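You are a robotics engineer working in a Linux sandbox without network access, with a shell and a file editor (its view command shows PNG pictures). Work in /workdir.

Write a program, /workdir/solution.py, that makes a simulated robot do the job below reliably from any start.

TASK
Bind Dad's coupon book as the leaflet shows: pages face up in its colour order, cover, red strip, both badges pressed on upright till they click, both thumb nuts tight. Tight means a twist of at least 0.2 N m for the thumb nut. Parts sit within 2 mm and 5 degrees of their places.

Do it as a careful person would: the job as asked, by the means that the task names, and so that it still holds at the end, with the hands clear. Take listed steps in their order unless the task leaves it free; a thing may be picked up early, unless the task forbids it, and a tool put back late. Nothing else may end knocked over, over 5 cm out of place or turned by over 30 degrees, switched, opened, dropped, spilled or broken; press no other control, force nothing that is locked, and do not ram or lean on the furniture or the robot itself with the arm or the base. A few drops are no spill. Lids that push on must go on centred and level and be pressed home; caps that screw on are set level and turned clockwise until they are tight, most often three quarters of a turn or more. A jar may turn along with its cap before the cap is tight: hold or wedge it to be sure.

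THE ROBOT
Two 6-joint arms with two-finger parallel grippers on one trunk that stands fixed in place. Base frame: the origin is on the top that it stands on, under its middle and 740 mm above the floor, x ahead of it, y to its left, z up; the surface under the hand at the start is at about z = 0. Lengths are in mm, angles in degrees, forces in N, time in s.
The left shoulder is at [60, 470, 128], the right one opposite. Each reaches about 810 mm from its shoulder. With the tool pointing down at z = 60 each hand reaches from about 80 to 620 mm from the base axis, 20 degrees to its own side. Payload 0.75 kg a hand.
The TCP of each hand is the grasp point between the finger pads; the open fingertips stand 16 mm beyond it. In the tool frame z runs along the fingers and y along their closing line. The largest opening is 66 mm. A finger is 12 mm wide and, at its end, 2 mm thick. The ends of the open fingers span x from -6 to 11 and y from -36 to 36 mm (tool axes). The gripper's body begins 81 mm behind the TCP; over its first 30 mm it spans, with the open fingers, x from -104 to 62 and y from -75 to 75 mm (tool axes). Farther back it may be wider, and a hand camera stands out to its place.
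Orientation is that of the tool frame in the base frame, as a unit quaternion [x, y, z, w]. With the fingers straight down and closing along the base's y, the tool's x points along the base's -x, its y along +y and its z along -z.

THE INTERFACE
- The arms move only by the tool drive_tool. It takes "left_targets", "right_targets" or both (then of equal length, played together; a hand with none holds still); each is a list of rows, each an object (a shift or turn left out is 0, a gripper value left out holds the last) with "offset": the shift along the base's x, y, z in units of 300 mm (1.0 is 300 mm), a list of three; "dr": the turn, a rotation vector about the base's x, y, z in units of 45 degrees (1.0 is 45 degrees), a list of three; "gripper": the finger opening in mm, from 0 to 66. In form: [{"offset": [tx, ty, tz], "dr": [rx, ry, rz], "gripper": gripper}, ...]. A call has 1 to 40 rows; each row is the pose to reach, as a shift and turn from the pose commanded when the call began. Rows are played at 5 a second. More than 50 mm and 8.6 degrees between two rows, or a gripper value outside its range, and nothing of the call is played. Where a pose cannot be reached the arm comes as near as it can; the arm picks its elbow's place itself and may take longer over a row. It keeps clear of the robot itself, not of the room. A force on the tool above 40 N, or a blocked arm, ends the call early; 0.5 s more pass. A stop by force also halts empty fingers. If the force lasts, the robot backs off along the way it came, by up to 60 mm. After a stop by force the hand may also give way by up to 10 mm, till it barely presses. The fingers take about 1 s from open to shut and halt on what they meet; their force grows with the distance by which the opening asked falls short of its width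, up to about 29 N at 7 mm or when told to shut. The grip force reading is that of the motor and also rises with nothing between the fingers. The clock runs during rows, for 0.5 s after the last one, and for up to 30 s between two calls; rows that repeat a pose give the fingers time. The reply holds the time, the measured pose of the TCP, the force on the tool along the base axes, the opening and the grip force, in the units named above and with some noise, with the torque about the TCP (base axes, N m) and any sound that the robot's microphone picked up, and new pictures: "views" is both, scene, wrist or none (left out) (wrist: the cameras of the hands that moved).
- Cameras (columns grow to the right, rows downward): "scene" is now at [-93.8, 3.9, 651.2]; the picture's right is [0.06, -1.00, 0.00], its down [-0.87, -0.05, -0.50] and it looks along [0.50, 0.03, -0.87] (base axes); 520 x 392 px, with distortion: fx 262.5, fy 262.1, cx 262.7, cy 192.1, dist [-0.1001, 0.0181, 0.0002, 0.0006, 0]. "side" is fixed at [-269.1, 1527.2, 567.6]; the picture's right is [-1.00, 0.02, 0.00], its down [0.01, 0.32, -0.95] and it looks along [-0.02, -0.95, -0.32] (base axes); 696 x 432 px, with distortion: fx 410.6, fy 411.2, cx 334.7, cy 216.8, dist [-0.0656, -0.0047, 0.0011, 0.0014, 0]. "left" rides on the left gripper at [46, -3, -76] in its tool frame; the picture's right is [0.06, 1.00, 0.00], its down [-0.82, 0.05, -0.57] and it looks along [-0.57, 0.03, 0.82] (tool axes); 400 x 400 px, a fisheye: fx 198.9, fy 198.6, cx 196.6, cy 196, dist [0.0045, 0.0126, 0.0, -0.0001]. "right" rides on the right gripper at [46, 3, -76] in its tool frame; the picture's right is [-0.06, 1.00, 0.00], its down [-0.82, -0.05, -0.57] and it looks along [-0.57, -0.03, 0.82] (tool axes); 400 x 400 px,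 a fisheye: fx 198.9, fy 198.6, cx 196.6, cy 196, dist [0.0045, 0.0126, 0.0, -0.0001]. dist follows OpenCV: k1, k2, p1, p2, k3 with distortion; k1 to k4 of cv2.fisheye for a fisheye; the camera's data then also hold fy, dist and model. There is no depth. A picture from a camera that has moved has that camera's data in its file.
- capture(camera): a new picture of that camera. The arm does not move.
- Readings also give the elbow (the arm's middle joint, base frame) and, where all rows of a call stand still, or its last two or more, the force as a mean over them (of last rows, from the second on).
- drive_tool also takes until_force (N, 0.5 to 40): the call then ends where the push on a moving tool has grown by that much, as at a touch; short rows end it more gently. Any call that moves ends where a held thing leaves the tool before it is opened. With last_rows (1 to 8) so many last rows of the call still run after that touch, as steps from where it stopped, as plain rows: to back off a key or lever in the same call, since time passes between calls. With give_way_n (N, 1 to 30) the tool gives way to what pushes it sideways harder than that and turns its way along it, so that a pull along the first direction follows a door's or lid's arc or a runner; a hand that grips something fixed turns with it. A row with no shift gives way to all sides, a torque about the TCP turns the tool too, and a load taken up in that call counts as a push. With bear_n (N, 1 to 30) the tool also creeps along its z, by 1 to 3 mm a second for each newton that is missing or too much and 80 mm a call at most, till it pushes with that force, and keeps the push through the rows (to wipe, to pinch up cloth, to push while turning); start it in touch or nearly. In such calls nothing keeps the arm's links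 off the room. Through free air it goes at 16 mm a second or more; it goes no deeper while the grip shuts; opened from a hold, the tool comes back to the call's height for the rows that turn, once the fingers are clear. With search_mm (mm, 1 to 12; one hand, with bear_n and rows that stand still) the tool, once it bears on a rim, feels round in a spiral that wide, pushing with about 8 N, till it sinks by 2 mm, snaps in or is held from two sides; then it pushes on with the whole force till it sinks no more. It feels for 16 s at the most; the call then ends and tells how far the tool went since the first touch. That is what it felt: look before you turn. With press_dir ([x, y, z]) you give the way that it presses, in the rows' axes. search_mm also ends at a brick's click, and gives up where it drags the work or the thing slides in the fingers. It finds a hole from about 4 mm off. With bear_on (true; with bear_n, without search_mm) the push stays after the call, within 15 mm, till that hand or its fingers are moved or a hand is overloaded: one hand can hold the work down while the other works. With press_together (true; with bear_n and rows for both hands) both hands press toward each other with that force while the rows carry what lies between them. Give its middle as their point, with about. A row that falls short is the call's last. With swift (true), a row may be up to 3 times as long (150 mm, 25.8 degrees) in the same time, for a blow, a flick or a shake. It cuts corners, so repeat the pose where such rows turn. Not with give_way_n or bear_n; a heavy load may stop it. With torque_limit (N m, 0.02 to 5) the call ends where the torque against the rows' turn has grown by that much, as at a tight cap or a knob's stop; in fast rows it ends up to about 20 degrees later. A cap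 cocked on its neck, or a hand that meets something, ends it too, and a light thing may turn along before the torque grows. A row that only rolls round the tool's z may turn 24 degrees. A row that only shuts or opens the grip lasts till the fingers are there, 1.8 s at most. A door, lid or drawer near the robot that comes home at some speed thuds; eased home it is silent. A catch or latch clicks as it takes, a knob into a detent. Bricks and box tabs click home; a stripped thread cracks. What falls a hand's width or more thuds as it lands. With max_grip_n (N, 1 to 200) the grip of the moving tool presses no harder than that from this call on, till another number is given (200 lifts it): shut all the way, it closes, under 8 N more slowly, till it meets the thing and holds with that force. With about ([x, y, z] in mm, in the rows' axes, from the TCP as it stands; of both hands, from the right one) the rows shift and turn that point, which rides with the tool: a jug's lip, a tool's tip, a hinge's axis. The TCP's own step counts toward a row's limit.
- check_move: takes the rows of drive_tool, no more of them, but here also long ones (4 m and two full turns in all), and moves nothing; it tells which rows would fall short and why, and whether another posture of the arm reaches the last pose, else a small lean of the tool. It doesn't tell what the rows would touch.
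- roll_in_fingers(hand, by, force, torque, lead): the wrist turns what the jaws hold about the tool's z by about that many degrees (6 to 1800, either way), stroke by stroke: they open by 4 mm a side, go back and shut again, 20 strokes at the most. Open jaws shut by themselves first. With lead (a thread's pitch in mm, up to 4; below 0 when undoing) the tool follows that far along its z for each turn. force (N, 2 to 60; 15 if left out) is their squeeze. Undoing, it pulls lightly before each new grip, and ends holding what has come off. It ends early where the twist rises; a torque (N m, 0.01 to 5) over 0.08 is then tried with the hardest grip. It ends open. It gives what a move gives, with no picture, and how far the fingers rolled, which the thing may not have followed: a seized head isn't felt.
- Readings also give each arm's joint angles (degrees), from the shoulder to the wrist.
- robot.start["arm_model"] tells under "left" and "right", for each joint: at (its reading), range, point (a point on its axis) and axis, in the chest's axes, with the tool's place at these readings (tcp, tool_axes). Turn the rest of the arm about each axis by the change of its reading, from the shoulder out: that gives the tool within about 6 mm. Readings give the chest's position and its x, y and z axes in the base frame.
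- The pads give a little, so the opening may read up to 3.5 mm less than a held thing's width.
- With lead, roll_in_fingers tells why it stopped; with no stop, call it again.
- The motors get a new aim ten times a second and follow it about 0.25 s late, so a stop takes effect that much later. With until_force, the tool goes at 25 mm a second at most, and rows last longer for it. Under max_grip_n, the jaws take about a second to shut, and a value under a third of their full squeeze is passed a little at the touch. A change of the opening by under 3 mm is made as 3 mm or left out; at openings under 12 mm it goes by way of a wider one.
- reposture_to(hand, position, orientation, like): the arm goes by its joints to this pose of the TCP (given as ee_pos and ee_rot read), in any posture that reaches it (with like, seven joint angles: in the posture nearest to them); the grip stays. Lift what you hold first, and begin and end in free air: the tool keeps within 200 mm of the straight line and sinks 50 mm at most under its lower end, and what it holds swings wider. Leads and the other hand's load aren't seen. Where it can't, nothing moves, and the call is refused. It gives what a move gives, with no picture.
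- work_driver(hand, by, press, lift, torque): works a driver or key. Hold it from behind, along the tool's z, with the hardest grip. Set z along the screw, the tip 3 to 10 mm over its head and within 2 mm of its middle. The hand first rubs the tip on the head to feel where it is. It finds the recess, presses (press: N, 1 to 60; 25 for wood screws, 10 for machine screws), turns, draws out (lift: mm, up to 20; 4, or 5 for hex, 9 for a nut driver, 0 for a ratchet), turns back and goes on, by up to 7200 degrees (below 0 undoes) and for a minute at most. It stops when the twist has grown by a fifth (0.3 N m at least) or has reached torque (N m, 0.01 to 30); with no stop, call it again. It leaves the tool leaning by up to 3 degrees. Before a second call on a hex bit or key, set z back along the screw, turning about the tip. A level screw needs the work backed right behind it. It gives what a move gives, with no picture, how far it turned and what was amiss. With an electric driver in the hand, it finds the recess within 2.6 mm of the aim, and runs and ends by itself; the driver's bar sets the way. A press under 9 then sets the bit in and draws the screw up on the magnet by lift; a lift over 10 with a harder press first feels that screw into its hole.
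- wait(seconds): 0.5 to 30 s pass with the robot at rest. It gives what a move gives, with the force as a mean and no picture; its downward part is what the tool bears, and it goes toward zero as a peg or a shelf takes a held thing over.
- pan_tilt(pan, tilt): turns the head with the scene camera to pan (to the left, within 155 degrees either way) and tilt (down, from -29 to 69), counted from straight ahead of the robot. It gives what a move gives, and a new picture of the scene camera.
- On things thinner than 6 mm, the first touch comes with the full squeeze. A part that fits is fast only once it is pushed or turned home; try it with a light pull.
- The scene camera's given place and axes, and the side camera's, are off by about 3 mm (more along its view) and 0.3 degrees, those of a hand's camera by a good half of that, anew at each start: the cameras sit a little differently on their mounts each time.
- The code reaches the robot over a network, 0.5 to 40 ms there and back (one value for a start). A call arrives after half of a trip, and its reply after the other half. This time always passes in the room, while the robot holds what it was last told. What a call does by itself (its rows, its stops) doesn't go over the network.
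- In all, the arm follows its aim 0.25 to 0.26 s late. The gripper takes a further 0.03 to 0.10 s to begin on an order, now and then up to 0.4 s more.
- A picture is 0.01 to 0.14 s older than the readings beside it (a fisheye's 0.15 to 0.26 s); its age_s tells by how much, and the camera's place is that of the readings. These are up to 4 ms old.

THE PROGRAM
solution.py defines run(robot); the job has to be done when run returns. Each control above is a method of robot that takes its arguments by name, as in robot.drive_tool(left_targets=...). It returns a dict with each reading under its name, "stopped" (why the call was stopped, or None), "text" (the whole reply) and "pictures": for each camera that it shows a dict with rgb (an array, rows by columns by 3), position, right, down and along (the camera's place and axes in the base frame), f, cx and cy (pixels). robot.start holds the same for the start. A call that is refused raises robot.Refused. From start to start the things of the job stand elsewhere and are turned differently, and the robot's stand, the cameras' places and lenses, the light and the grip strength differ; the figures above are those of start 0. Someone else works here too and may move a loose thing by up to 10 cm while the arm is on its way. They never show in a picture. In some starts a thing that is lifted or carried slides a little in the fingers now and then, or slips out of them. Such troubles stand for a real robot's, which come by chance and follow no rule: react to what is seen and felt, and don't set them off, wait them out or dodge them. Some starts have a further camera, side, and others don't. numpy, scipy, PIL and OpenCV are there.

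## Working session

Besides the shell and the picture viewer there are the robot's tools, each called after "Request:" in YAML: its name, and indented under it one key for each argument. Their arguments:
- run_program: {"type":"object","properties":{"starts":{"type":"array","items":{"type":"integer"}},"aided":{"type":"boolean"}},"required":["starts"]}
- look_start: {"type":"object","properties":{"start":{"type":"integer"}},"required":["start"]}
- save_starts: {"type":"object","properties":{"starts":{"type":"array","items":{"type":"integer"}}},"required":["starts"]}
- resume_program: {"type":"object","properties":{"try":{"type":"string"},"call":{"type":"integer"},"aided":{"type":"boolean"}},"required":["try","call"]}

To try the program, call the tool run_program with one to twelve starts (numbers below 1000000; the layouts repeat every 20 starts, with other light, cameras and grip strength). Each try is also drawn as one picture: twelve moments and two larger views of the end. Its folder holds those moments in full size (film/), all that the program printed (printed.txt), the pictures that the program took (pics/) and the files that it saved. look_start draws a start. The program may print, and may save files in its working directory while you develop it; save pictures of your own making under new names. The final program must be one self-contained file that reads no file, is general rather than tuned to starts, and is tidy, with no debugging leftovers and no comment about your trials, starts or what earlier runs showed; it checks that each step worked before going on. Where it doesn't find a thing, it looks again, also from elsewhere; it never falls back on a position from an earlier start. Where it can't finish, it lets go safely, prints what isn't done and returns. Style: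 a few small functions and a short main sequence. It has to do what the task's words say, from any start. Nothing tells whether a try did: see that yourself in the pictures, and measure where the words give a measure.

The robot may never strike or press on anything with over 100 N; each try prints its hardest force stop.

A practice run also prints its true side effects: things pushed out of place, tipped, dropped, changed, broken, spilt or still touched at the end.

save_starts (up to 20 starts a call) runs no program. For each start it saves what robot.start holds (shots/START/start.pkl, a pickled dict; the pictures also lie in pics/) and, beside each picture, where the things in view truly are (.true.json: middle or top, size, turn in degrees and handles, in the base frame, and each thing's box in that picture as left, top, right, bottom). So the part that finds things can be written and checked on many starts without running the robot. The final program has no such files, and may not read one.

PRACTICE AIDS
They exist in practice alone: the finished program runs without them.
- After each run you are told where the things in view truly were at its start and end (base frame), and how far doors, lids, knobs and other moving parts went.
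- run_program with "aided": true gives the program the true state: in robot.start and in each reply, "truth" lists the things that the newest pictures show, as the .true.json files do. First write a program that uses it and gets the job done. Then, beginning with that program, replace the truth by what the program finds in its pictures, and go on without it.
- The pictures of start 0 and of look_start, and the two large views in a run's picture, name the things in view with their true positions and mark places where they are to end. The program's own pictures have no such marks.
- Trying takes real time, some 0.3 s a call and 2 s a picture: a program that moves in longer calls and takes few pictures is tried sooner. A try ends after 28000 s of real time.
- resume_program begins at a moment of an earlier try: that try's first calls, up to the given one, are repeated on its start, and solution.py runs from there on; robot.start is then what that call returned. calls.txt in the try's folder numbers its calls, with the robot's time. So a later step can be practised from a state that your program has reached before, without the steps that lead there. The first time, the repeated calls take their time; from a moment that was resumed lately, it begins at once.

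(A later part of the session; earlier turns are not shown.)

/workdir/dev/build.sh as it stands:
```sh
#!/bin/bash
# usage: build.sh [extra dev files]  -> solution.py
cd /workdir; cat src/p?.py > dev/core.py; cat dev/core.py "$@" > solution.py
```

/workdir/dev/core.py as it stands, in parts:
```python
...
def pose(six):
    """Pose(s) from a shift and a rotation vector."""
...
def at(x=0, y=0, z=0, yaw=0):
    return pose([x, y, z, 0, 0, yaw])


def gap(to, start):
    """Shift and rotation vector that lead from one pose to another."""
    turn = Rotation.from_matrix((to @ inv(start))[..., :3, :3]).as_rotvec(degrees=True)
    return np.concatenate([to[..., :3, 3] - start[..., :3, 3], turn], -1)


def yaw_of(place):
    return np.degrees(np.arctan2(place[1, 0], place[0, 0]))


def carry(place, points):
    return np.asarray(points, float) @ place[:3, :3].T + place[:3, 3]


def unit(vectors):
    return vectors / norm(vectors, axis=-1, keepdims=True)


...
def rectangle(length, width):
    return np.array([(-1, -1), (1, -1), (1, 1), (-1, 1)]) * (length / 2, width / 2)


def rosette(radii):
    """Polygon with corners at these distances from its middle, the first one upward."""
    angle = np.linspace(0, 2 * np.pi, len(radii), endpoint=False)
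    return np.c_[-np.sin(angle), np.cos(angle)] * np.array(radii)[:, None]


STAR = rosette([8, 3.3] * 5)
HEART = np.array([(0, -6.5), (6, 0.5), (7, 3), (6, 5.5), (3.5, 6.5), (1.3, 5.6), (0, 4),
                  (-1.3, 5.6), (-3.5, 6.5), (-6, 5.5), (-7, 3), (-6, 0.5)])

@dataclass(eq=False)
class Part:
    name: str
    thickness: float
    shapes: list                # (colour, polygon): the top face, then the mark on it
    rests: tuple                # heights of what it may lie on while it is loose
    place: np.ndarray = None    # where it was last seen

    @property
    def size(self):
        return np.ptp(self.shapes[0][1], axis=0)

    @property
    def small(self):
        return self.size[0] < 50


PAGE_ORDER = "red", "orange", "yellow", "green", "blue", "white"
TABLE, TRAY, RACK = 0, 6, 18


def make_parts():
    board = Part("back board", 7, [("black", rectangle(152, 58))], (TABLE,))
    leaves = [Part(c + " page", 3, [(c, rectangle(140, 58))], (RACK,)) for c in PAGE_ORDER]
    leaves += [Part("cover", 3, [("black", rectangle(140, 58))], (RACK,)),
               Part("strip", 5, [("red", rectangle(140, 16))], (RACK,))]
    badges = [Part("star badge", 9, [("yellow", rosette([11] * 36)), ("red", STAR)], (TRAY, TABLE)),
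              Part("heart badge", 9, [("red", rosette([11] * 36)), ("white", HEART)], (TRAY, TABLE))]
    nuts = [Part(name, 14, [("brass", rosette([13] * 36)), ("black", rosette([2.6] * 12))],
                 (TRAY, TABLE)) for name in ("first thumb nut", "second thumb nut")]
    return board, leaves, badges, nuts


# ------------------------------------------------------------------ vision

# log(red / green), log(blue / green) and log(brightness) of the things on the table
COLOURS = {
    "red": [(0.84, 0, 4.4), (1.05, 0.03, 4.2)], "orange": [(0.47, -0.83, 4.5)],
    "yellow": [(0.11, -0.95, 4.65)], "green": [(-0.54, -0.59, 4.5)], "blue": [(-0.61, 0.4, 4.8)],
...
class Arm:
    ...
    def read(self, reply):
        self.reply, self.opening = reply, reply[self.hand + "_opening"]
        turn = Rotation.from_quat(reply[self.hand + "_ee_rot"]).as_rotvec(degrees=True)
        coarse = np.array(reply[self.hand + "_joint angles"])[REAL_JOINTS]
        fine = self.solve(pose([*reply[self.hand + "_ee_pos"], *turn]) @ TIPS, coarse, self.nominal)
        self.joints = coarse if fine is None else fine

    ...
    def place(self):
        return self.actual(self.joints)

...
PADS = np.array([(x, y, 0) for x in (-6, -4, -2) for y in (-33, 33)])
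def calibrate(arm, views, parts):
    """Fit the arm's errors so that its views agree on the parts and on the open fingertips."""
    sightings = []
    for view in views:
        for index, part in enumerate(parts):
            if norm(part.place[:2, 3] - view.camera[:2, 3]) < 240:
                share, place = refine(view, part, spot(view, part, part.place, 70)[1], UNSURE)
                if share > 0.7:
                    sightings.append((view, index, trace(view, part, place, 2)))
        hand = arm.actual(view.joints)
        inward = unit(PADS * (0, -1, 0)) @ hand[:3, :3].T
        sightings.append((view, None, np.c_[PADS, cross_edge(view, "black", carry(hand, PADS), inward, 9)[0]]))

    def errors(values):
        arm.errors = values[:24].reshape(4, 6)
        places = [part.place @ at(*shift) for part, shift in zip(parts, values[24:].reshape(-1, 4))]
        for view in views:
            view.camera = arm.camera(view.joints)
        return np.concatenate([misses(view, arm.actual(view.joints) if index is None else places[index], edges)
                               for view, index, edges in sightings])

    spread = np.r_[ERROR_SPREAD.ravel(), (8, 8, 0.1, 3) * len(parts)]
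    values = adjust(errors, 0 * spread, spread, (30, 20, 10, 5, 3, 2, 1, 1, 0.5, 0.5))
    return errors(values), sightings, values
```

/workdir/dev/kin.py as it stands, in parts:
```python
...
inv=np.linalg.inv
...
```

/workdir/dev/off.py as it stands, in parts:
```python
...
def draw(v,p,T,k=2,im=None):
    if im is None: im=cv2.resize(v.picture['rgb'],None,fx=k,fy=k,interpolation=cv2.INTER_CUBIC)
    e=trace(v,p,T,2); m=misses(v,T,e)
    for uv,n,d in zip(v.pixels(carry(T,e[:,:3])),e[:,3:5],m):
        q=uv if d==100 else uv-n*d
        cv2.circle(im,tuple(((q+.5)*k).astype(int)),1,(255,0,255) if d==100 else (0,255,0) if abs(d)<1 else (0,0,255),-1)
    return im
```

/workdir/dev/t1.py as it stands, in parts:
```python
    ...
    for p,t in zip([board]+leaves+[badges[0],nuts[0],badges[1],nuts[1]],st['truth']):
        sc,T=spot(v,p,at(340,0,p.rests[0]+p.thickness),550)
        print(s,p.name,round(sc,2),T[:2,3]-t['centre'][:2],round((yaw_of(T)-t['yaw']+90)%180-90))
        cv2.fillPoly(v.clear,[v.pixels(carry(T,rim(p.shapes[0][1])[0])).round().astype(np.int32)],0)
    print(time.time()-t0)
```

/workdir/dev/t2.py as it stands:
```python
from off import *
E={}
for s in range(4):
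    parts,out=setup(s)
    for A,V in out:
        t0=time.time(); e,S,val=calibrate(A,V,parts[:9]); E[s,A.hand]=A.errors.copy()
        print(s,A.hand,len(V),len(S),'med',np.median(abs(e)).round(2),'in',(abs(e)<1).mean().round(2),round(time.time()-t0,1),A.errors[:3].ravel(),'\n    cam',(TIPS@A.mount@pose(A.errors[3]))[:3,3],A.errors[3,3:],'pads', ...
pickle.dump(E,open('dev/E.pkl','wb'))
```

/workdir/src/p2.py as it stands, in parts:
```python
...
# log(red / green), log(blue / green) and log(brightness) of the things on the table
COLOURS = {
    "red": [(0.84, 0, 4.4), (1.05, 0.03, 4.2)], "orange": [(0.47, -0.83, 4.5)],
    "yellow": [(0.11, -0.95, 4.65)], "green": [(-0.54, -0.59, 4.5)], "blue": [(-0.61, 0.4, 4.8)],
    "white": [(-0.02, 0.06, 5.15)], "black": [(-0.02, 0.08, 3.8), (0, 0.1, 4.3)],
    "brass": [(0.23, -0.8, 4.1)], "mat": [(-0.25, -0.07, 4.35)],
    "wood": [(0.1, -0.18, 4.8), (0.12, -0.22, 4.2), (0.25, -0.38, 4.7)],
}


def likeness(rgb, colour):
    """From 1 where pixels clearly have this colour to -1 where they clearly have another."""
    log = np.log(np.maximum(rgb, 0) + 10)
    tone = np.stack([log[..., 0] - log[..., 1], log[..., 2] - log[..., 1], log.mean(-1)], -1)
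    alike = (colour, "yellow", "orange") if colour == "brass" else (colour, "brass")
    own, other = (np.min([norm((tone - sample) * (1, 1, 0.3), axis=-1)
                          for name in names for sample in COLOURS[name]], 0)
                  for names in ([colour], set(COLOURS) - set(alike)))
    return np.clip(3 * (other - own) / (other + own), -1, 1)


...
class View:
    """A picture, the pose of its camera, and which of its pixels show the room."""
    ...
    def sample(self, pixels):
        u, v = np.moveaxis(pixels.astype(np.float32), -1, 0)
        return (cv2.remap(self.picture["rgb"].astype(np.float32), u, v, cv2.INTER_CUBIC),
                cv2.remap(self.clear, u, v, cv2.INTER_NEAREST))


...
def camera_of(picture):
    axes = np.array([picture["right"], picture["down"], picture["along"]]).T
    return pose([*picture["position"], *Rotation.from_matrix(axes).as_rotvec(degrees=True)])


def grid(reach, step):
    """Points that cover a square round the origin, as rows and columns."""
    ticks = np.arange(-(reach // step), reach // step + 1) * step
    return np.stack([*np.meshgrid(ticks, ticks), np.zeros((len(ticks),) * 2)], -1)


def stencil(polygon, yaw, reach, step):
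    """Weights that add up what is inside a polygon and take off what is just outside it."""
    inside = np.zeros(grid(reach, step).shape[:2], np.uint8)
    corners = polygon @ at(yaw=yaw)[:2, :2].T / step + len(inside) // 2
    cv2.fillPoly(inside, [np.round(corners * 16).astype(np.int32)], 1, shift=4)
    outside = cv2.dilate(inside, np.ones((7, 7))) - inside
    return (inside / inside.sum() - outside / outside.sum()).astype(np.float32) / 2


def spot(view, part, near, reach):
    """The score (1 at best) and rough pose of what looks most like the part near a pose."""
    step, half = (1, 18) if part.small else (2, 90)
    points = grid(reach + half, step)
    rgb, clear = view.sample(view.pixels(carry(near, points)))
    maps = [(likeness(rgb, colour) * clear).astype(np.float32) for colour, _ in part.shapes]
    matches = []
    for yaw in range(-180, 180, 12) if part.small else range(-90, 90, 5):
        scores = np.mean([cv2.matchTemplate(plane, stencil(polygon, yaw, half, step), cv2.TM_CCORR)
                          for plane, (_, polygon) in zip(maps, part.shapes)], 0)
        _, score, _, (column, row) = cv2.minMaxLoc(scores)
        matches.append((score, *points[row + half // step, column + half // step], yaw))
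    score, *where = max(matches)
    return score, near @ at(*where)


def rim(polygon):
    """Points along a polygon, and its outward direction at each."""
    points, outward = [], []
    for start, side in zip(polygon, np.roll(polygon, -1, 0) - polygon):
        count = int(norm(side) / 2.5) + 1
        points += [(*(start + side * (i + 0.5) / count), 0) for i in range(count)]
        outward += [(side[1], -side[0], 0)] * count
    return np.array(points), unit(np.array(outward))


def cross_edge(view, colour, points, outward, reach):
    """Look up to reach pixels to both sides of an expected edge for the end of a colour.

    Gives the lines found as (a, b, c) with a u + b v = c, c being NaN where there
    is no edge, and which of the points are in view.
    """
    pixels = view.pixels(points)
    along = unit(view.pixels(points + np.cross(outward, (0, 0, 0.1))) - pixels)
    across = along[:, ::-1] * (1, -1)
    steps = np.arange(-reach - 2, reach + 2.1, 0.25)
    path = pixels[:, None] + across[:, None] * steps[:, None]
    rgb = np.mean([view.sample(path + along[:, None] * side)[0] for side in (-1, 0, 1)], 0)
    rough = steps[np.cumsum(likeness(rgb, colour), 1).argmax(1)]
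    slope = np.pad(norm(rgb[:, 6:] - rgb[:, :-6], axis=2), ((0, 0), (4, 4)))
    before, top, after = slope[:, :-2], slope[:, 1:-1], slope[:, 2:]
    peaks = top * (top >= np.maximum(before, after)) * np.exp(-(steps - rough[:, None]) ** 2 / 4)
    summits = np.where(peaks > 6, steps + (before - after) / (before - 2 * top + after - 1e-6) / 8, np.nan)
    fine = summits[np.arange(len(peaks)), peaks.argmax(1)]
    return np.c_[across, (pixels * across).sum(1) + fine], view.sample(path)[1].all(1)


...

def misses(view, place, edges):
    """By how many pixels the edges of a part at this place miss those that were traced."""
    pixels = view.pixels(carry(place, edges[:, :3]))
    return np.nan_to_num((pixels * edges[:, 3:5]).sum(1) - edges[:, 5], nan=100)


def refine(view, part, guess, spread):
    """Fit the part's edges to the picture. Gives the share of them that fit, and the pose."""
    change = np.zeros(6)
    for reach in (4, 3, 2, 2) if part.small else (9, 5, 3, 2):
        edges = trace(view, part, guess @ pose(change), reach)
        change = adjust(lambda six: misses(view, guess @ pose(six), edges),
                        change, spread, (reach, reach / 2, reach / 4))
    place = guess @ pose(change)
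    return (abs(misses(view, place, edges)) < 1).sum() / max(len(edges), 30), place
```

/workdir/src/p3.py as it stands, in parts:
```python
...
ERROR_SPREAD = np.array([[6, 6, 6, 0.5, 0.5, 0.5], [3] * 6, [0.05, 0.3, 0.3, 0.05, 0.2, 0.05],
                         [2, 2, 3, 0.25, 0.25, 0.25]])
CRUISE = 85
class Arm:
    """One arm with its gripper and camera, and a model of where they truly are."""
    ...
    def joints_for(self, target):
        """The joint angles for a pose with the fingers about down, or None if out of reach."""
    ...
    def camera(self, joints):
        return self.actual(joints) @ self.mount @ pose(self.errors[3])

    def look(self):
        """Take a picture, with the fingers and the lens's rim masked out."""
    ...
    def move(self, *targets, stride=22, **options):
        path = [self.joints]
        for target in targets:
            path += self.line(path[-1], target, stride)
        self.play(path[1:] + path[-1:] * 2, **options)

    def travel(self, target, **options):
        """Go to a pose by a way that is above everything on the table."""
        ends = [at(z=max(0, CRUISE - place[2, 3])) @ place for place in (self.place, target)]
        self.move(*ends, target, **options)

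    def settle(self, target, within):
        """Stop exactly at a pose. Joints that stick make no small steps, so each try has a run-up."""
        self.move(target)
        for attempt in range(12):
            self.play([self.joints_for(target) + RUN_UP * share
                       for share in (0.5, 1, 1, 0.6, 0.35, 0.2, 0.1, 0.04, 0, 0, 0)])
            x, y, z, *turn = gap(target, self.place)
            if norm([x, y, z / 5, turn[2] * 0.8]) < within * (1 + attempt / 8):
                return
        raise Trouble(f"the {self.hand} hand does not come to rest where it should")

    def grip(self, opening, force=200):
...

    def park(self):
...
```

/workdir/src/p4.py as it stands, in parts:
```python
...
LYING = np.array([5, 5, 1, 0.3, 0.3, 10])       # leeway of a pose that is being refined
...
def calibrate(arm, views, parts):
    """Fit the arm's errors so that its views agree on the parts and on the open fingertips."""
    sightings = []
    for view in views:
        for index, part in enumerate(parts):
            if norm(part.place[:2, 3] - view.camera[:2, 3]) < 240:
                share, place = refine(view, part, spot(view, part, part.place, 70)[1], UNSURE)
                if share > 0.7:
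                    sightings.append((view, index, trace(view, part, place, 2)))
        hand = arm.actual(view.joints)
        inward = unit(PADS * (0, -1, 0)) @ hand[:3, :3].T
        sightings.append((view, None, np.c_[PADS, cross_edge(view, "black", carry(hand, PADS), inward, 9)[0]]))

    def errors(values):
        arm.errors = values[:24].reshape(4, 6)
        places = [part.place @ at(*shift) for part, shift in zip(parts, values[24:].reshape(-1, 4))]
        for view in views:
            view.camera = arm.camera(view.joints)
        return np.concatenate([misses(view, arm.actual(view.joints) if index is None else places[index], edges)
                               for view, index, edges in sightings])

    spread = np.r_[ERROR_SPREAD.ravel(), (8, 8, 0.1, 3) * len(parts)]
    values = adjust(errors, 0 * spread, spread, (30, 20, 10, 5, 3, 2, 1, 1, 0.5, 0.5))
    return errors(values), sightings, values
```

View /workdir/v/a.png

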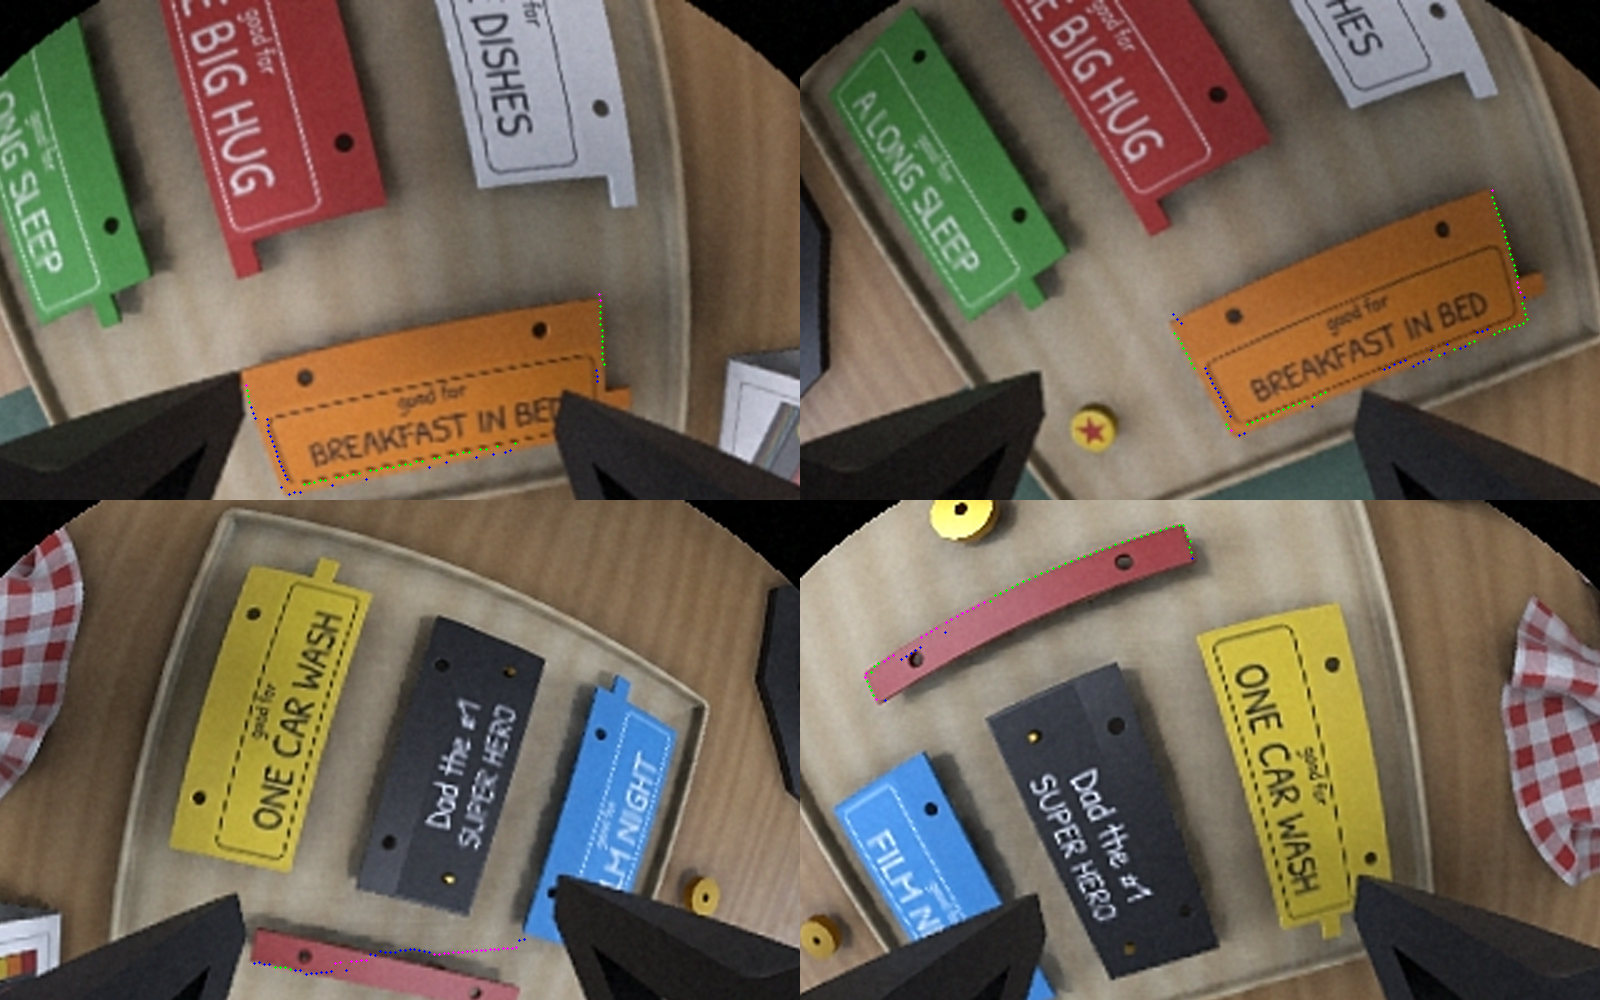

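```bash
cd /workdir; python3 - <<'EOF'
s=open('src/p2.py').read()
a=s.index("COLOURS = {"); b=s.index("def likeness")
s=s[:a]+'''COLOURS = {
    "red": [(0.84, 0, 4.4), (1.05, 0.03, 4.2), (0.5, 0.05, 4.85)], "orange": [(0.47, -0.78, 4.6)],
    "yellow": [(0.11, -0.95, 4.7), (0.1, -0.58, 5.2)], "green": [(-0.55, -0.6, 4.5)],
    "blue": [(-0.62, 0.4, 4.8)], "white": [(-0.02, 0.06, 5.15)],
    "black": [(-0.02, 0.08, 3.8), (0, 0.1, 4.3)], "brass": [(0.23, -0.82, 4.1), (0.17, -0.77, 4.9)],
    "mat": [(-0.25, -0.07, 4.35)], "wood": [(0.09, -0.16, 4.9), (0.12, -0.22, 4.2), (0.25, -0.36, 4.7)],
}


'''+s[b:]
a=s.index("def grid("); b=s.index("def rim(")
s=s[:a]+'''def grid(reach, step):
    """Points that cover a square or rectangle round the origin, as rows and columns."""
    x, y = np.meshgrid(*(np.arange(-n, n + 1) * step for n in np.broadcast_to(reach, 2) // step))
    return np.stack([x, y, 0 * x], -1)


def stencil(polygon, yaw, reach, step):
    """How much of each cell of a grid a turned polygon covers."""
    cells = 2 * (reach // step) + 1
    fine = np.zeros((cells * 5,) * 2, np.float32)
    corners = polygon @ at(yaw=yaw)[:2, :2].T * 5 / step + len(fine) // 2
    cv2.fillPoly(fine, [corners.round().astype(np.int32)], 1)
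    return cv2.resize(fine, (cells, cells), interpolation=cv2.INTER_AREA)


def spot(view, part, near, reach):
    """The score (1 at best) and rough pose of what looks most like the part near a pose.

    The face counts by its colour; a mark on it by its shape alone, since it often glares.
    """
    step, half = (1, 18) if part.small else (2, 90)
    points = grid(np.add(reach, half), step)
    rgb, clear = view.sample(view.pixels(carry(near, points)))
    colour = (likeness(rgb, part.colour) * clear).astype(np.float32)
    green = (rgb[..., 1] * clear)[10:-10, 10:-10]
    matches = []
    for yaw in np.arange(-part.symmetry / 2, part.symmetry / 2, 12 if part.small else 3):
        inside = stencil(part.outline, yaw, half, step)
        outside = cv2.dilate(inside, np.ones((7, 7))) - inside
        scores = cv2.matchTemplate(colour, inside / inside.sum() - outside / outside.sum(), cv2.TM_CCORR) / 2
        if part.small:
            mark = stencil(part.mark, yaw, half - 10, step) * part.mark_shade
            scores = (scores + cv2.matchTemplate(green, mark, cv2.TM_CCOEFF_NORMED)) / 2
        _, score, _, (column, row) = cv2.minMaxLoc(scores)
        matches.append((score, *points[row + half // step, column + half // step], yaw))
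    score, *where = max(matches)
    return score, near @ at(*where)


'''+s[b:]
a=s.index("def cross_edge("); b=s.index("def misses(")
s=s[:a]+'''def cross_edge(view, points, outward, reach, colour=None):
    """Look across an expected edge, by reach pixels, for the end of a colour or else any step.

    Gives the lines found as (a, b, c) with a u + b v = c, c being NaN where there
    is no edge, and which of the points are in view.
    """
    pixels, each = view.pixels(points), np.arange(len(points))
    along = unit(view.pixels(points + np.cross(outward, (0, 0, 0.1))) - pixels)
    across = along[:, ::-1] * (1, -1)
    steps = np.arange(-reach - 2, reach + 2.1, 0.25)
    path = pixels[:, None] + across[:, None] * steps[:, None]
    rgb = np.mean([view.sample(path + along[:, None] * side)[0] for side in (-1, 0, 1)], 0)
    fall = np.pad(rgb[:, :-6] - rgb[:, 6:], ((0, 0), (3, 3), (0, 0)))
    if colour:
        rough = np.cumsum(likeness(rgb, colour), 1).argmax(1)
    else:
        rough = (norm(fall, axis=2) * np.exp(-(steps / reach) ** 2)).argmax(1)
    near = np.exp(-(steps - steps[rough, None]) ** 2 / 3)
    slope = (fall * unit((fall * near[..., None] ** 3).sum(1, keepdims=True) + 1e-6)).sum(2)
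    peak = (slope * near).argmax(1)
    for _ in range(5):
        peak = peak.clip(1, len(steps) - 2)
        before, top, after = (slope[each, peak + i] for i in (-1, 0, 1))
        offset = steps[peak] + np.clip((before - after) / (before - 2 * top + after - 1e-6), -1, 1) / 8
        peak += np.argmax([before, top, after], 0) - 1
    offset[top < 8] = np.nan
    return np.c_[across, (pixels * across).sum(1) + offset], view.sample(path)[1].all(1)


def trace(view, part, place, reach):
    """The part's edges that should show: rows of a point on the part and the line found."""
    colour = None if part.small or reach < 2 else part.colour
    rows = []
    for polygon in (part.outline, part.mark)[:1 + part.small]:
        points, outward = rim(polygon)
        lines, shown = cross_edge(view, carry(place, points), outward @ place[:3, :3].T, reach, colour)
        if polygon is part.outline:  # the top's edge is crisp only where the side below it is hidden
            shown &= (((inv(place) @ view.camera)[:3, 3] - points) * outward).sum(1) < 0
        rows.append(np.c_[points, lines][shown])
    return np.vstack(rows)


'''+s[b:]
s=s.replace("(4, 3, 2, 2) if part.small else (9, 5, 3, 2)","(3, 2, 1.5, 1.5) if part.small else (9, 5, 3, 1.5)")
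open('src/p2.py','w').write(s)
s=open('src/p1.py').read()
a=s.index("@dataclass(eq=False)")
s=s[:a]+'''@dataclass(eq=False)
class Part:
    name: str
    colour: str
    outline: np.ndarray
    thickness: float
    rest: float                 # height of what it is laid out on
    symmetry: float = 180       # the turn after which its shape repeats
    mark: np.ndarray = None     # outline of the emblem or hole of a small part
    mark_shade: int = -1        # darker or lighter than the face
    place: np.ndarray = None    # where it was last seen

    @property
    def size(self):
        return np.ptp(self.outline, axis=0)

    @property
    def small(self):
        return self.mark is not None


PAGE_ORDER = "red", "orange", "yellow", "green", "blue", "white"
TABLE, TRAY, RACK = 0, 6, 18


def make_parts():
    board = Part("back board", "black", rectangle(152, 58), 7, TABLE)
    leaves = [Part(colour + " page", colour, rectangle(140, 58), 3, RACK) for colour in PAGE_ORDER]
    leaves += [Part("cover", "black", rectangle(140, 58), 3, RACK),
               Part("strip", "red", rectangle(140, 16), 5, RACK)]
    badges = [Part("star badge", "yellow", rosette([11] * 36), 9, TRAY, 72, STAR),
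              Part("heart badge", "red", rosette([11] * 36), 9, TRAY, 360, HEART, 1)]
    nuts = [Part(name, "brass", rosette([13] * 36), 14, TRAY, 1, rosette([2.6] * 12))
            for name in ("first thumb nut", "second thumb nut")]
    return board, leaves, badges, nuts


'''
open('src/p1.py','w').write(s)
s=open('src/p4.py').read().replace('cross_edge(view, "black", carry(hand, PADS), inward, 9)','cross_edge(view, carry(hand, PADS), inward, 9, "black")').replace("trace(view, part, place, 2)","trace(view, part, place, 1.5)")
open('src/p4.py','w').write(s)
EOF
sed -i 's/trace(v,p,T,2)/trace(v,p,T,1.5)/' dev/off.py; sed -i 's/p.rests\[0\]/p.rest/; s/,550)/,(210,560))/; s/p.shapes\[0\]\[1\]/p.outline/' dev/t1.py; sed -i 's/-.55\*d/-(.55+.4*p.small)*d/' dev/t4.py
cat src/p?.py > dev/core.py; python3 dev/t1.py | grep -v page & python3 dev/t2.py | sed 's/\[[^]]*\] *$//'; wait; python3 dev/t4.py
```

```text
0 back board 0.9 [-2.  3.] 1
0 cover 0.79 [-1.  5.] 0
0 strip 0.81 [-1.  6.] 0
0 star badge 0.63 [1. 2.] 64
0 first thumb nut 0.78 [-2.  8.] -20
0 heart badge 0.62 [-1.  5.] -6
0 second thumb nut 0.68 [-1.  5.] 90
4.486321926116943
1 back board 0.83 [0. 5.] -2
1 cover 0.77 [-2.  5.] -1
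1 strip 0.78 [0. 6.] -1
1 star badge 0.63 [2. 5.] 79
1 first thumb nut 0.67 [118.  36.] 50
1 heart badge 0.6 [0. 5.] -7
1 second thumb nut 0.66 [-118.  -26.] 88
4.559953451156616
2 back board 0.87 [-6. -3.] 0
2 cover 0.78 [-7. -2.] -1
2 strip 0.78 [-8. -3.] -1
2 star badge 0.64 [-3. -4.] 78
2 first thumb nut 0.81 [-7.  0.] -76
2 heart badge 0.62 [-6. -3.] -7
2 second thumb nut 0.75 [-6. -3.] 88
4.495844841003418
3 back board 0.82 [-1.  1.] 0
3 cover 0.81 [1. 3.] 2
3 strip 0.74 [1. 2.] -1
3 star badge 0.59 [ 0. -1.] 69
3 first thumb nut 0.75 [-1.  5.] -66
3 heart badge 0.62 [1. 2.] 5
3 second thumb nut 0.69 [0. 2.] 88
5.092990398406982
0 left 32 120 med 0.2 in 0.92 22.2 
    cam [ 45.39  -4.37 -76.15] [-0.06 -0.06 -0.03] pads [-0.05  0.1   0.13  0.06 -0.04  0.24] board z 0.09647759031041483
0 right 32 126 med 0.18 in 0.97 22.7 
    cam [ 46.62   1.29 -76.29] [-0.26  0.08  0.07] pads [ 0.06  0.09 -0.07 -0.01 -0.14  0.22] board z 0.0373241826187513
1 left 32 120 med 0.18 in 0.93 20.9 
    cam [ 47.96  -2.67 -76.53] [-0.21  0.02 -0.01] pads [-0.07  0.01  0.1   0.03 -0.29  0.14] board z 0.02736514894552367
1 right 32 130 med 0.17 in 0.97 22.9 
    cam [ 49.51   3.53 -77.28] [-0.27  0.12  0.02] pads [ 0.08  0.38  0.1   0.31 -0.02  0.05] board z 0.11628698200013889
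2 left 32 118 med 0.23 in 0.89 21.1 
    cam [ 46.22  -4.35 -77.68] [-0.28  0.03 -0.01] pads [-0.08  0.32  0.01  0.1   0.18  0.1 ] board z 0.06493759322635903
2 right 32 121 med 0.18 in 0.97 21.6 
    cam [ 46.33   2.55 -78.89] [-0.29 -0.04 -0.07] pads [-0.02  0.14  0.1  -0.04  0.12  0.17] board z 0.012980305229679544
3 left 32 113 med 0.22 in 0.89 21.0 
    cam [ 45.98  -3.69 -78.15] [0.03 0.01 0.01] pads [ 0.24  0.02 -0.17  0.14  0.08  0.3 ] board z 0.04518004474748695
3 right 32 123 med 0.24 in 0.92 21.7 
    cam [ 46.75   3.21 -77.  ] [-0.23  0.13 -0.02] pads [-0.01  0.54  0.03  0.14 -0.02  0.33] board z 0.053576571893325146
0 left back board 8 min [0.73 0.88] mean [ 0.85  0.94  0.71 -0.1 ] sd [0.35 0.16 0.42 0.03 0.02 0.11]
0 left red page 13 min [0.65 0.96] mean [ 0.74  0.98 -0.14 -0.08] sd [0.2  0.27 0.24 0.02 0.01 0.1 ]
0 left orange page 10 min [0.64 0.94] mean [ 0.74  0.98 -0.17 -0.1 ] sd [0.2  0.93 0.19 0.02 0.02 0.1 ]
0 left green page 8 min [0.64 0.69] mean [ 0.7   0.95 -0.05  0.63] sd [1.97 0.3  0.25 0.04 0.01 1.9 ]
0 left star badge 10 min [0.53 0.98] mean [ 0.7   1.   -0.08 -0.05] sd [0.27 0.31 0.04 0.   0.   0.41]
0 right back board 3 min [0.69 0.98] mean [0.8  0.98 0.76 0.53] sd [0.62 0.45 1.15 0.   0.01 0.01]
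0 right yellow page 5 min [0.71 0.97] mean [ 0.79  0.98 -0.1   0.02] sd [0.26 0.34 0.11 0.02 0.01 0.09]
0 right blue page 7 min [0.62 0.97] mean [ 0.73  0.98  0.08 -0.09] sd [0.25 0.32 0.1  0.01 0.01 0.17]
0 right cover 16 min [0.65 0.97] mean [ 0.78  1.   -0.06  0.  ] sd [0.28 0.23 0.2  0.05 0.02 0.1 ]
0 right strip 8 min [0.62 1.  ] mean [ 0.75  1.   -0.03 -0.02] sd [0.32 0.22 0.07 0.   0.   0.05]
0 right first thumb nut 3 min [0.74 1.  ] mean [ 0.76  1.   -0.07 -0.51] sd [0.36 0.24 0.01 0.   0.   0.02]
0 right heart badge 5 min [0.67 1.  ] mean [ 0.69  1.   -0.12  1.42] sd [0.16 0.28 0.02 0.01 0.   1.42]
0 right second thumb nut 14 min [0.76 1.  ] mean [ 0.82  1.   -0.09 -0.51] sd [0.27 0.18 0.03 0.   0.   0.05]
1 left red page 10 min [0.62 0.96] mean [ 0.74  0.97 -0.18  0.08] sd [0.18 0.18 0.25 0.03 0.01 0.13]
1 left orange page 10 min [0.61 0.78] mean [ 0.76  0.94 -0.08  0.1 ] sd [0.16 1.19 0.22 0.01 0.02 0.17]
1 left green page 10 min [0.52 0.93] mean [0.69 0.98 0.09 0.  ] sd [0.19 0.18 0.19 0.04 0.01 0.06]
1 left star badge 14 min [0.27 0.14] mean [ 0.66  0.93 -0.06 -2.46] sd [0.73 8.88 0.04 0.01 0.   9.31]
1 right back board 9 min [0.59 0.8 ] mean [ 0.78  0.95  0.16 -0.36] sd [0.46 0.38 0.54 0.01 0.03 0.2 ]
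1 right yellow page 5 min [0.66 0.99] mean [0.75 0.99 0.24 0.44] sd [0.11 0.15 0.22 0.02 0.02 0.06]
1 right blue page 8 min [0.54 0.94] mean [0.7  0.98 0.02 0.32] sd [0.72 0.45 0.17 0.03 0.02 0.1 ]
1 right cover 14 min [0.71 0.96] mean [ 0.78  1.   -0.28  0.36] sd [0.24 0.16 0.32 0.04 0.03 0.11]
1 right strip 9 min [0.64 1.  ] mean [ 0.78  1.   -0.13  0.35] sd [0.26 0.17 0.17 0.   0.01 0.08]
1 right first thumb nut 7 min [0.39 1.  ] mean [ 0.68  1.   -0.06 -0.51] sd [0.43 0.22 0.06 0.   0.   0.04]
1 right heart badge 5 min [0.67 1.  ] mean [ 0.69  1.   -0.12  1.71] sd [0.23 0.21 0.03 0.01 0.   1.6 ]
1 right second thumb nut 15 min [0.72 0.9 ] mean [ 0.81  0.99 -0.11 -0.41] sd [0.22 0.24 0.05 0.01 0.   0.39]
2 left back board 9 min [0.69 0.79] mean [ 0.82  0.94  0.37 -0.15] sd [0.17 0.35 0.59 0.02 0.03 0.18]
2 left star badge 12 min [0.26 0.96] mean [ 0.66  0.99 -0.05  0.02] sd [0.5  0.37 0.04 0.   0.   0.58]
2 right back board 10 min [0.74 0.86] mean [0.87 0.96 0.44 0.53] sd [0.44 0.53 0.89 0.03 0.04 0.26]
2 right first thumb nut 3 min [0.77 1.  ] mean [ 0.77  1.   -0.1  -0.61] sd [0.08 0.33 0.02 0.   0.   0.24]
2 right heart badge 5 min [0.66 1.  ] mean [ 0.68  1.   -0.11  1.  ] sd [0.18 0.21 0.03 0.01 0.   1.46]
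2 right second thumb nut 12 min [0.67 1.  ] mean [ 0.8   1.   -0.11 -0.9 ] sd [0.28 0.33 0.04 0.01 0.   1.64]
3 left back board 9 min [0.77 0.67] mean [0.86 0.85 0.19 0.21] sd [0.98 0.76 1.21 0.02 0.03 0.39]
3 left star badge 13 min [0.43 0.98] mean [ 0.66  1.   -0.02 -0.09] sd [0.37 0.2  0.03 0.   0.   0.66]
3 right back board 8 min [0.59 0.86] mean [ 0.81  0.93 -0.19 -0.19] sd [0.36 0.58 0.28 0.02 0.03 0.28]
3 right first thumb nut 5 min [0.83 1.  ] mean [ 0.84  1.   -0.09  0.69] sd [0.25 0.29 0.03 0.   0.   2.38]
3 right heart badge 5 min [0.68 0.95] mean [ 0.69  0.99 -0.12  0.88] sd [0.54 0.36 0.03 0.01 0.   1.47]
3 right second thumb nut 14 min [0.76 1.  ] mean [ 0.81  1.   -0.11 -0.88] sd [0.37 0.38 0.04 0.01 0.   1.1 ]
```

View /workdir/v/a.png

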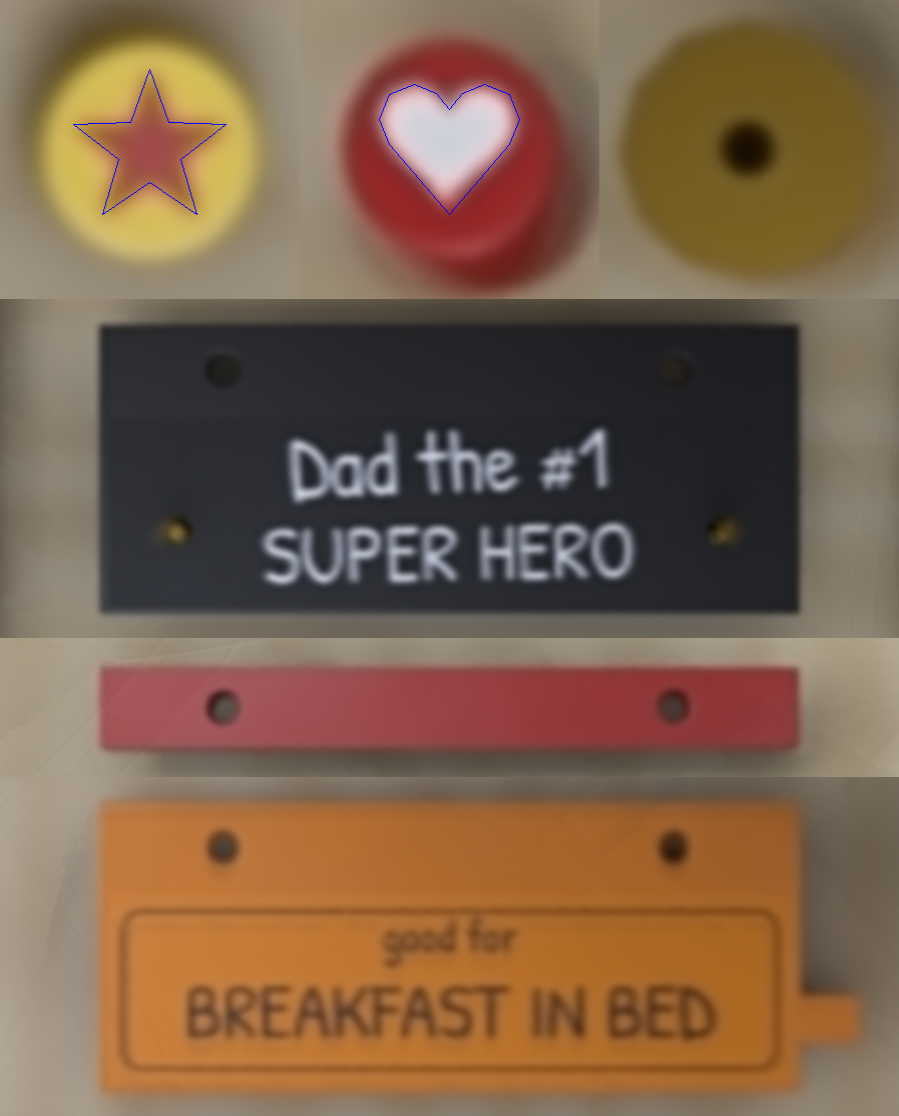

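```bash
cd /workdir; python3 - <<'EOF'
s=open('src/p4.py').read()
a=s.index("    return errors(values), sightings, values")
s=s[:a]+'''    fitting = abs(errors(values)) < 1
    note("cal", arm.hand, len(sightings), len(fitting), fitting.mean(), arm.errors.ravel())
    return fitting.sum() > 600 and fitting.mean() > 0.6


def overview(robot, parts):
    """Find the parts roughly with the head camera."""
    picture = robot.pan_tilt(pan=0, tilt=58)["pictures"]["scene"]
    view = View(picture, camera_of(picture), np.ones(picture["rgb"].shape[:2], np.uint8))
    for part in parts:
        score, part.place = spot(view, part, at(330, 0, part.rest + part.thickness), (200, 560))
        cv2.fillPoly(view.clear, [view.pixels(carry(part.place, rim(part.outline)[0])).round().astype(np.int32)], 0)
        note("scene", part.name, score, part.place)


def tour(arm, parts):
    """Views of the arm's side of the table and of its middle, with the hand turned every way."""
    side = arm.side
    x, y = np.mean([part.place[:2, 3] for part in parts if part.place[1, 3] * side > 0], 0)
    for place in (at(x, y, 190), at(x, y, 100, 80 * side), at(260, 60 * side, 150, 70 * side),
                  at(280, 0, 120), at(300, 60 * side, 130, -90 * side),
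                  at(x - 30, y - 50 * side, 140, -175 * side), at(x, y, 100, -80 * side)):
        arm.travel(place)
        yield arm.look()


'''
open('src/p4.py','w').write(s)
s=open('src/p3.py').read().replace("[2, 2, 3, 0.25, 0.25, 0.25]","[2, 2, 3, 0.35, 0.25, 0.25]")
s=s.replace('''            if norm([x, y, z / 5''','''            note("   settle", np.array([x, y, z, *turn]))
            if norm([x, y, z / 5''')
open('src/p3.py','w').write(s)
EOF
cat > dev/hook.py <<'EOF'


import pickle, traceback
np.set_printoptions(precision=2, suppress=True, linewidth=200)
LOG = []
def note(*a):
    print(len(LOG), *[gap(x, np.eye(4)) if np.shape(x) == (4, 4) else round(x, 2) if isinstance(x, float) else x for x in a])
class Spy:
    def __init__(s, robot): s.robot, s.start, s.Refused = robot, robot.start, robot.Refused
    def __getattr__(s, name):
        def call(**kw):
            r = getattr(s.robot, name)(**kw); LOG.append((name, kw, r))
            if r['stopped']: note('STOPPED', r['stopped'])
            for k in r:
                if 'sound' in k or 'hear' in k: note('SOUND', k, r[k])
            return r
        return call
_run = run
def run(robot):
    try: _run(Spy(robot))
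    except Exception: print(traceback.format_exc())
    finally: pickle.dump((robot.start, LOG), open('log.pkl', 'wb'))
EOF
cat > dev/x1.py <<'EOF'
HELD = np.array([5, 2, 3, 1, 6, 2])
def measure(view, part, near, reach=20, spread=LYING):
    score, rough = spot(view, part, near, reach)
    share, place = refine(view, part, rough, spread)
    note(" see", part.name, score, share, place, gap(place, near))
    return place
def level(place, z): return at(*place[:2, 3], z, yaw_of(place))
def facing(view, part):
    def evidence(place):
        if part.name == "back board":
            tips = np.vstack([grid(2, 1) + (x, 20, 36) for x in (-51, 39)])
            rgb, clear = view.sample(view.pixels(carry(place, tips)))
            return ((likeness(rgb, "brass") + 1) * clear).mean()
        return view.sample(view.pixels(carry(place, grid((30, 6), 1) + (0, -17, 0))))[0].std((0, 1)).sum()
    note(" facing", evidence(part.place), evidence(part.place @ at(yaw=180)))
    return max(part.place, part.place @ at(yaw=180), key=evidence)
def pick(arm, part, depth, force, turn=180):
    z = part.rest + part.thickness
    flip = at(yaw=0 if arm.side * np.sin(np.radians(yaw_of(part.place) + 40 * arm.side)) < 0.9 and np.cos(np.radians(yaw_of(part.place) + 40 * arm.side)) > -.9 else 180)
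    arm.travel(part.place @ flip @ at(25, 0, 60), gripper=66)
    view = arm.look()
    part.place = measure(view, part, level(part.place, z), 120, LYING * [1, 1, 1 + 5 * part.small, 1, 1, 1])
    if part.size[1] > 50: part.place = facing(view, part)
    grasp = part.place @ at(yaw=turn)
    if arm.joints_for(grasp) is None or 'nut' in part.name: grasp = part.place
    arm.travel(grasp @ at(40 * part.small, z=50), gripper=66)
    part.place = measure(arm.look(), part, part.place)
    grasp = level(part.place, part.place[2, 3]) @ at(yaw=180 * round(yaw_of(inv(part.place) @ grasp) / 180))
    arm.grip(min(66, part.size[1] + 12))
    arm.settle(grasp @ at(z=10), 1.2)
    arm.move(grasp @ at(z=-depth), stride=4)
    held = inv(arm.place) @ part.place
    note(" before grip", held)
    arm.grip(0, force)
    note(" gripped", arm.opening, arm.reply[arm.hand + "_grasp_force"])
    held = in_hand(arm, part, held)
    arm.move(at(z=30) @ arm.place, stride=6)
    return in_hand(arm, part, held)
def in_hand(arm, part, held):
    place = measure(arm.look(), part, arm.place @ held, 10, HELD)
    note("  held", inv(arm.place) @ place)
    return inv(arm.place) @ place
def see_book(arm, book, top, seat):
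    arm.travel(book @ at(-20, 0, 70, 180), gripper=66)
    return measure(arm.look(), top, level(book, 0) @ seat) @ inv(seat)
def run(robot):
    arms = Arm(robot, "left"), Arm(robot, "right")
    board, leaves, badges, nuts = make_parts()
    for arm in arms: arm.park()
    overview(robot, [board] + leaves + badges + nuts)
    for arm in arms:
        calibrate(arm, list(tour(arm, leaves)), [board] + leaves); arm.park()
    nearest = lambda part: min(arms, key=lambda arm: norm(arm.shoulder - part.place[:3, 3]))
    arm = nearest(board)
    book = at(235, np.mean([p.place[1, 3] for p in leaves]) / 2, 0, 180)
    held = pick(arm, board, 5, 25)
    top, seat = board, at(6, 0, 7)
    arm.travel(book @ seat @ at(z=12) @ inv(held)); arm.move(book @ seat @ at(z=-1) @ inv(held), stride=3)
    in_hand(arm, board, held)
    arm.grip(66); arm.move(at(z=30) @ arm.place, stride=6)
    book = see_book(arm, book, top, seat)
    for leaf in leaves[:NLEAF]:
        if nearest(leaf) is not arm:
            arm.park(); arm = nearest(leaf); book = see_book(arm, book, top, seat)
        note("=====", leaf.name, arm.reply["clock"])
        held = pick(arm, leaf, 6, 15)
        new = at(0, 20 * (leaf.name == "strip"), seat[2, 3] + leaf.thickness)
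        arm.travel(book @ at(-45, -100 * arm.side, 110, 180))
        measure(arm.look(), top, book @ seat)
        over = book @ new @ at(z=51 - seat[2, 3])
        arm.travel(over @ at(z=12) @ inv(held))
        held = in_hand(arm, leaf, held)
        arm.settle(over @ inv(held), 0.5)
        held = in_hand(arm, leaf, held)
        end = over @ inv(held); end[2, 3] = seat[2, 3] + 2.5
        arm.move(end, stride=4)
        note(" down", gap(arm.place, end))
        in_hand(arm, leaf, held)
        arm.grip(min(66, leaf.size[1] + 14)); arm.move(at(z=30) @ arm.place, stride=6)
        top, seat = leaf, new
        b = see_book(arm, book, top, seat)
        if leaf.name != "strip": book = b
    pickle.dump(([a.errors for a in arms], [a.mount for a in arms], book, [p.place for p in badges + nuts]), open('state.pkl', 'wb'))
NLEAF = 3
EOF
dev/build.sh dev/x1.py dev/hook.py
```

```text
(no output)
```

Request:
run_program:
  starts: [1]
  aided: true

```text
start 1: the program ran to its end; ended at 17 s after 5 calls; force stops 0; side effects: none; picture: runs/007_start1/film.png
truly, at the start (base frame, mm): book back board middle [250.0, -65.0, 23.0], turned -1.0 degrees; coupon page middle [336.0, 332.0, 20.0], turned -91.0 degrees; coupon page middle [369.0, 193.0, 20.0], turned -1.0 degrees; coupon page middle [433.0, -323.0, 20.0], turned -89.0 degrees; coupon page middle [246.0, 333.0, 20.0], turned -91.0 degrees; coupon page middle [253.0, -327.0, 20.0], turned -89.0 degrees; coupon page middle [425.0, 331.0, 20.0], turned -91.0 degrees; book front board middle [342.0, -319.0, 22.0], turned -89.0 degrees; spine strip middle [340.0, -212.0, 21.0], turned 1.0 degrees; star badge middle [233.0, 195.0, 11.0], turned -91.0 degrees; thumb nut middle [216.0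, -192.0, 13.0], turned -51.0 degrees; heart badge middle [439.0, -159.0, 11.0], turned -89.0 degrees; thumb nut middle [334.0, -161.0, 13.0], turned -89.0 degrees; cover tray middle [341.0, -274.0, 9.0], turned -89.0 degrees; page tray middle [335.0, 288.0, 9.0], turned -91.0 degrees; coupon book leaflet middle [622.0, 20.0, 133.0], turned -89.0 degrees
truly, at the end (base frame, mm): book back board middle [250.0, -65.0, 23.0], turned -1.0 degrees; coupon page middle [336.0, 332.0, 20.0], turned -91.0 degrees; coupon page middle [369.0, 193.0, 20.0], turned -1.0 degrees; coupon page middle [433.0, -323.0, 20.0], turned -89.0 degrees; coupon page middle [246.0, 333.0, 20.0], turned -91.0 degrees; coupon page middle [253.0, -327.0, 20.0], turned -89.0 degrees; coupon page middle [425.0, 331.0, 20.0], turned -91.0 degrees; book front board middle [342.0, -319.0, 22.0], turned -89.0 degrees; spine strip middle [340.0, -212.0, 21.0], turned 1.0 degrees; star badge middle [233.0, 195.0, 11.0], turned -91.0 degrees; thumb nut middle [216.0, -192.0, 13.0], turned -51.0 degrees; heart badge middle [439.0, -159.0, 11.0], turned -89.0 degrees; thumb nut middle [334.0, -161.0, 13.0], turned -89.0 degrees; page tray middle [335.0, 288.0, 9.0], turned -91.0 degrees; cover tray middle [341.0, -274.0, 9.0], turned -89.0 degrees; red t-shirt middle [629.0, 410.0, 35.0], its own corners (two of the hem, then the upper outer ends) [[548.0, 415.0, 2.0], [624.0, 433.0, 1.0], [645.0, 312.0, 1.0], [568.0, 483.0, 3.0]], the middle of its top edge [721.0, 357.0, 2.0], 17% lying open
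3 scene back board 0.84 [250. -60.   7.   0.   0.   0.]
3 scene red page 0.66 [336. 344.  21.   0.   0.  87.]
3 scene orange page 0.83 [364. 196.  21.   0.   0.   0.]
3 scene yellow page 0.56 [ 430. -312.   21.    0.    0.  -87.]
3 scene green page 0.72 [246. 344.  21.   0.   0.  87.]
3 scene blue page 0.82 [ 252. -316.   21.    0.    0.  -90.]
3 scene white page 0.49 [530. 166.  21.   0.   0. -84.]
3 scene cover 0.8 [ 340. -314.   21.    0.    0.  -90.]
3 scene strip 0.78 [ 338. -206.   23.    0.    0.    0.]
3 scene star badge 0.61 [234. 201.  15.   0.   0. -12.]
3 scene heart badge 0.6 [ 232. -381.   15.   -0.   -0. -156.]
3 scene first thumb nut 0.72 [ 215.  -187.    20.     0.     0.    -0.5]
3 scene second thumb nut 0.63 [ 333.  -156.    20.     0.     0.    -0.5]
Traceback (most recent call last):
  File "solution.py", line 590, in run
    try: _run(Spy(robot))
         ~~~~^^^^^^^^^^^^
  File "solution.py", line 538, in run
    calibrate(arm, list(tour(arm, leaves)), [board] + leaves); arm.park()
                   ~~~~^^^^^^^^^^^^^^^^^^^
  File "solution.py", line 484, in tour
    yield arm.look()
          ~~~~~~~~^^
  File "solution.py", line 361, in look
    self.read(self.robot.capture(camera=self.hand))
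    ~~~~~~~~~^^^^^^^^^^^^^^^^^^^^^^^^^^^^^^^^^^^^^^
  File "solution.py", line 346, in read
    self.reply, self.opening = reply, reply[self.hand + "_opening"]
                                      ~~~~~^^^^^^^^^^^^^^^^^^^^^^^^
KeyError: 'left_opening'
```

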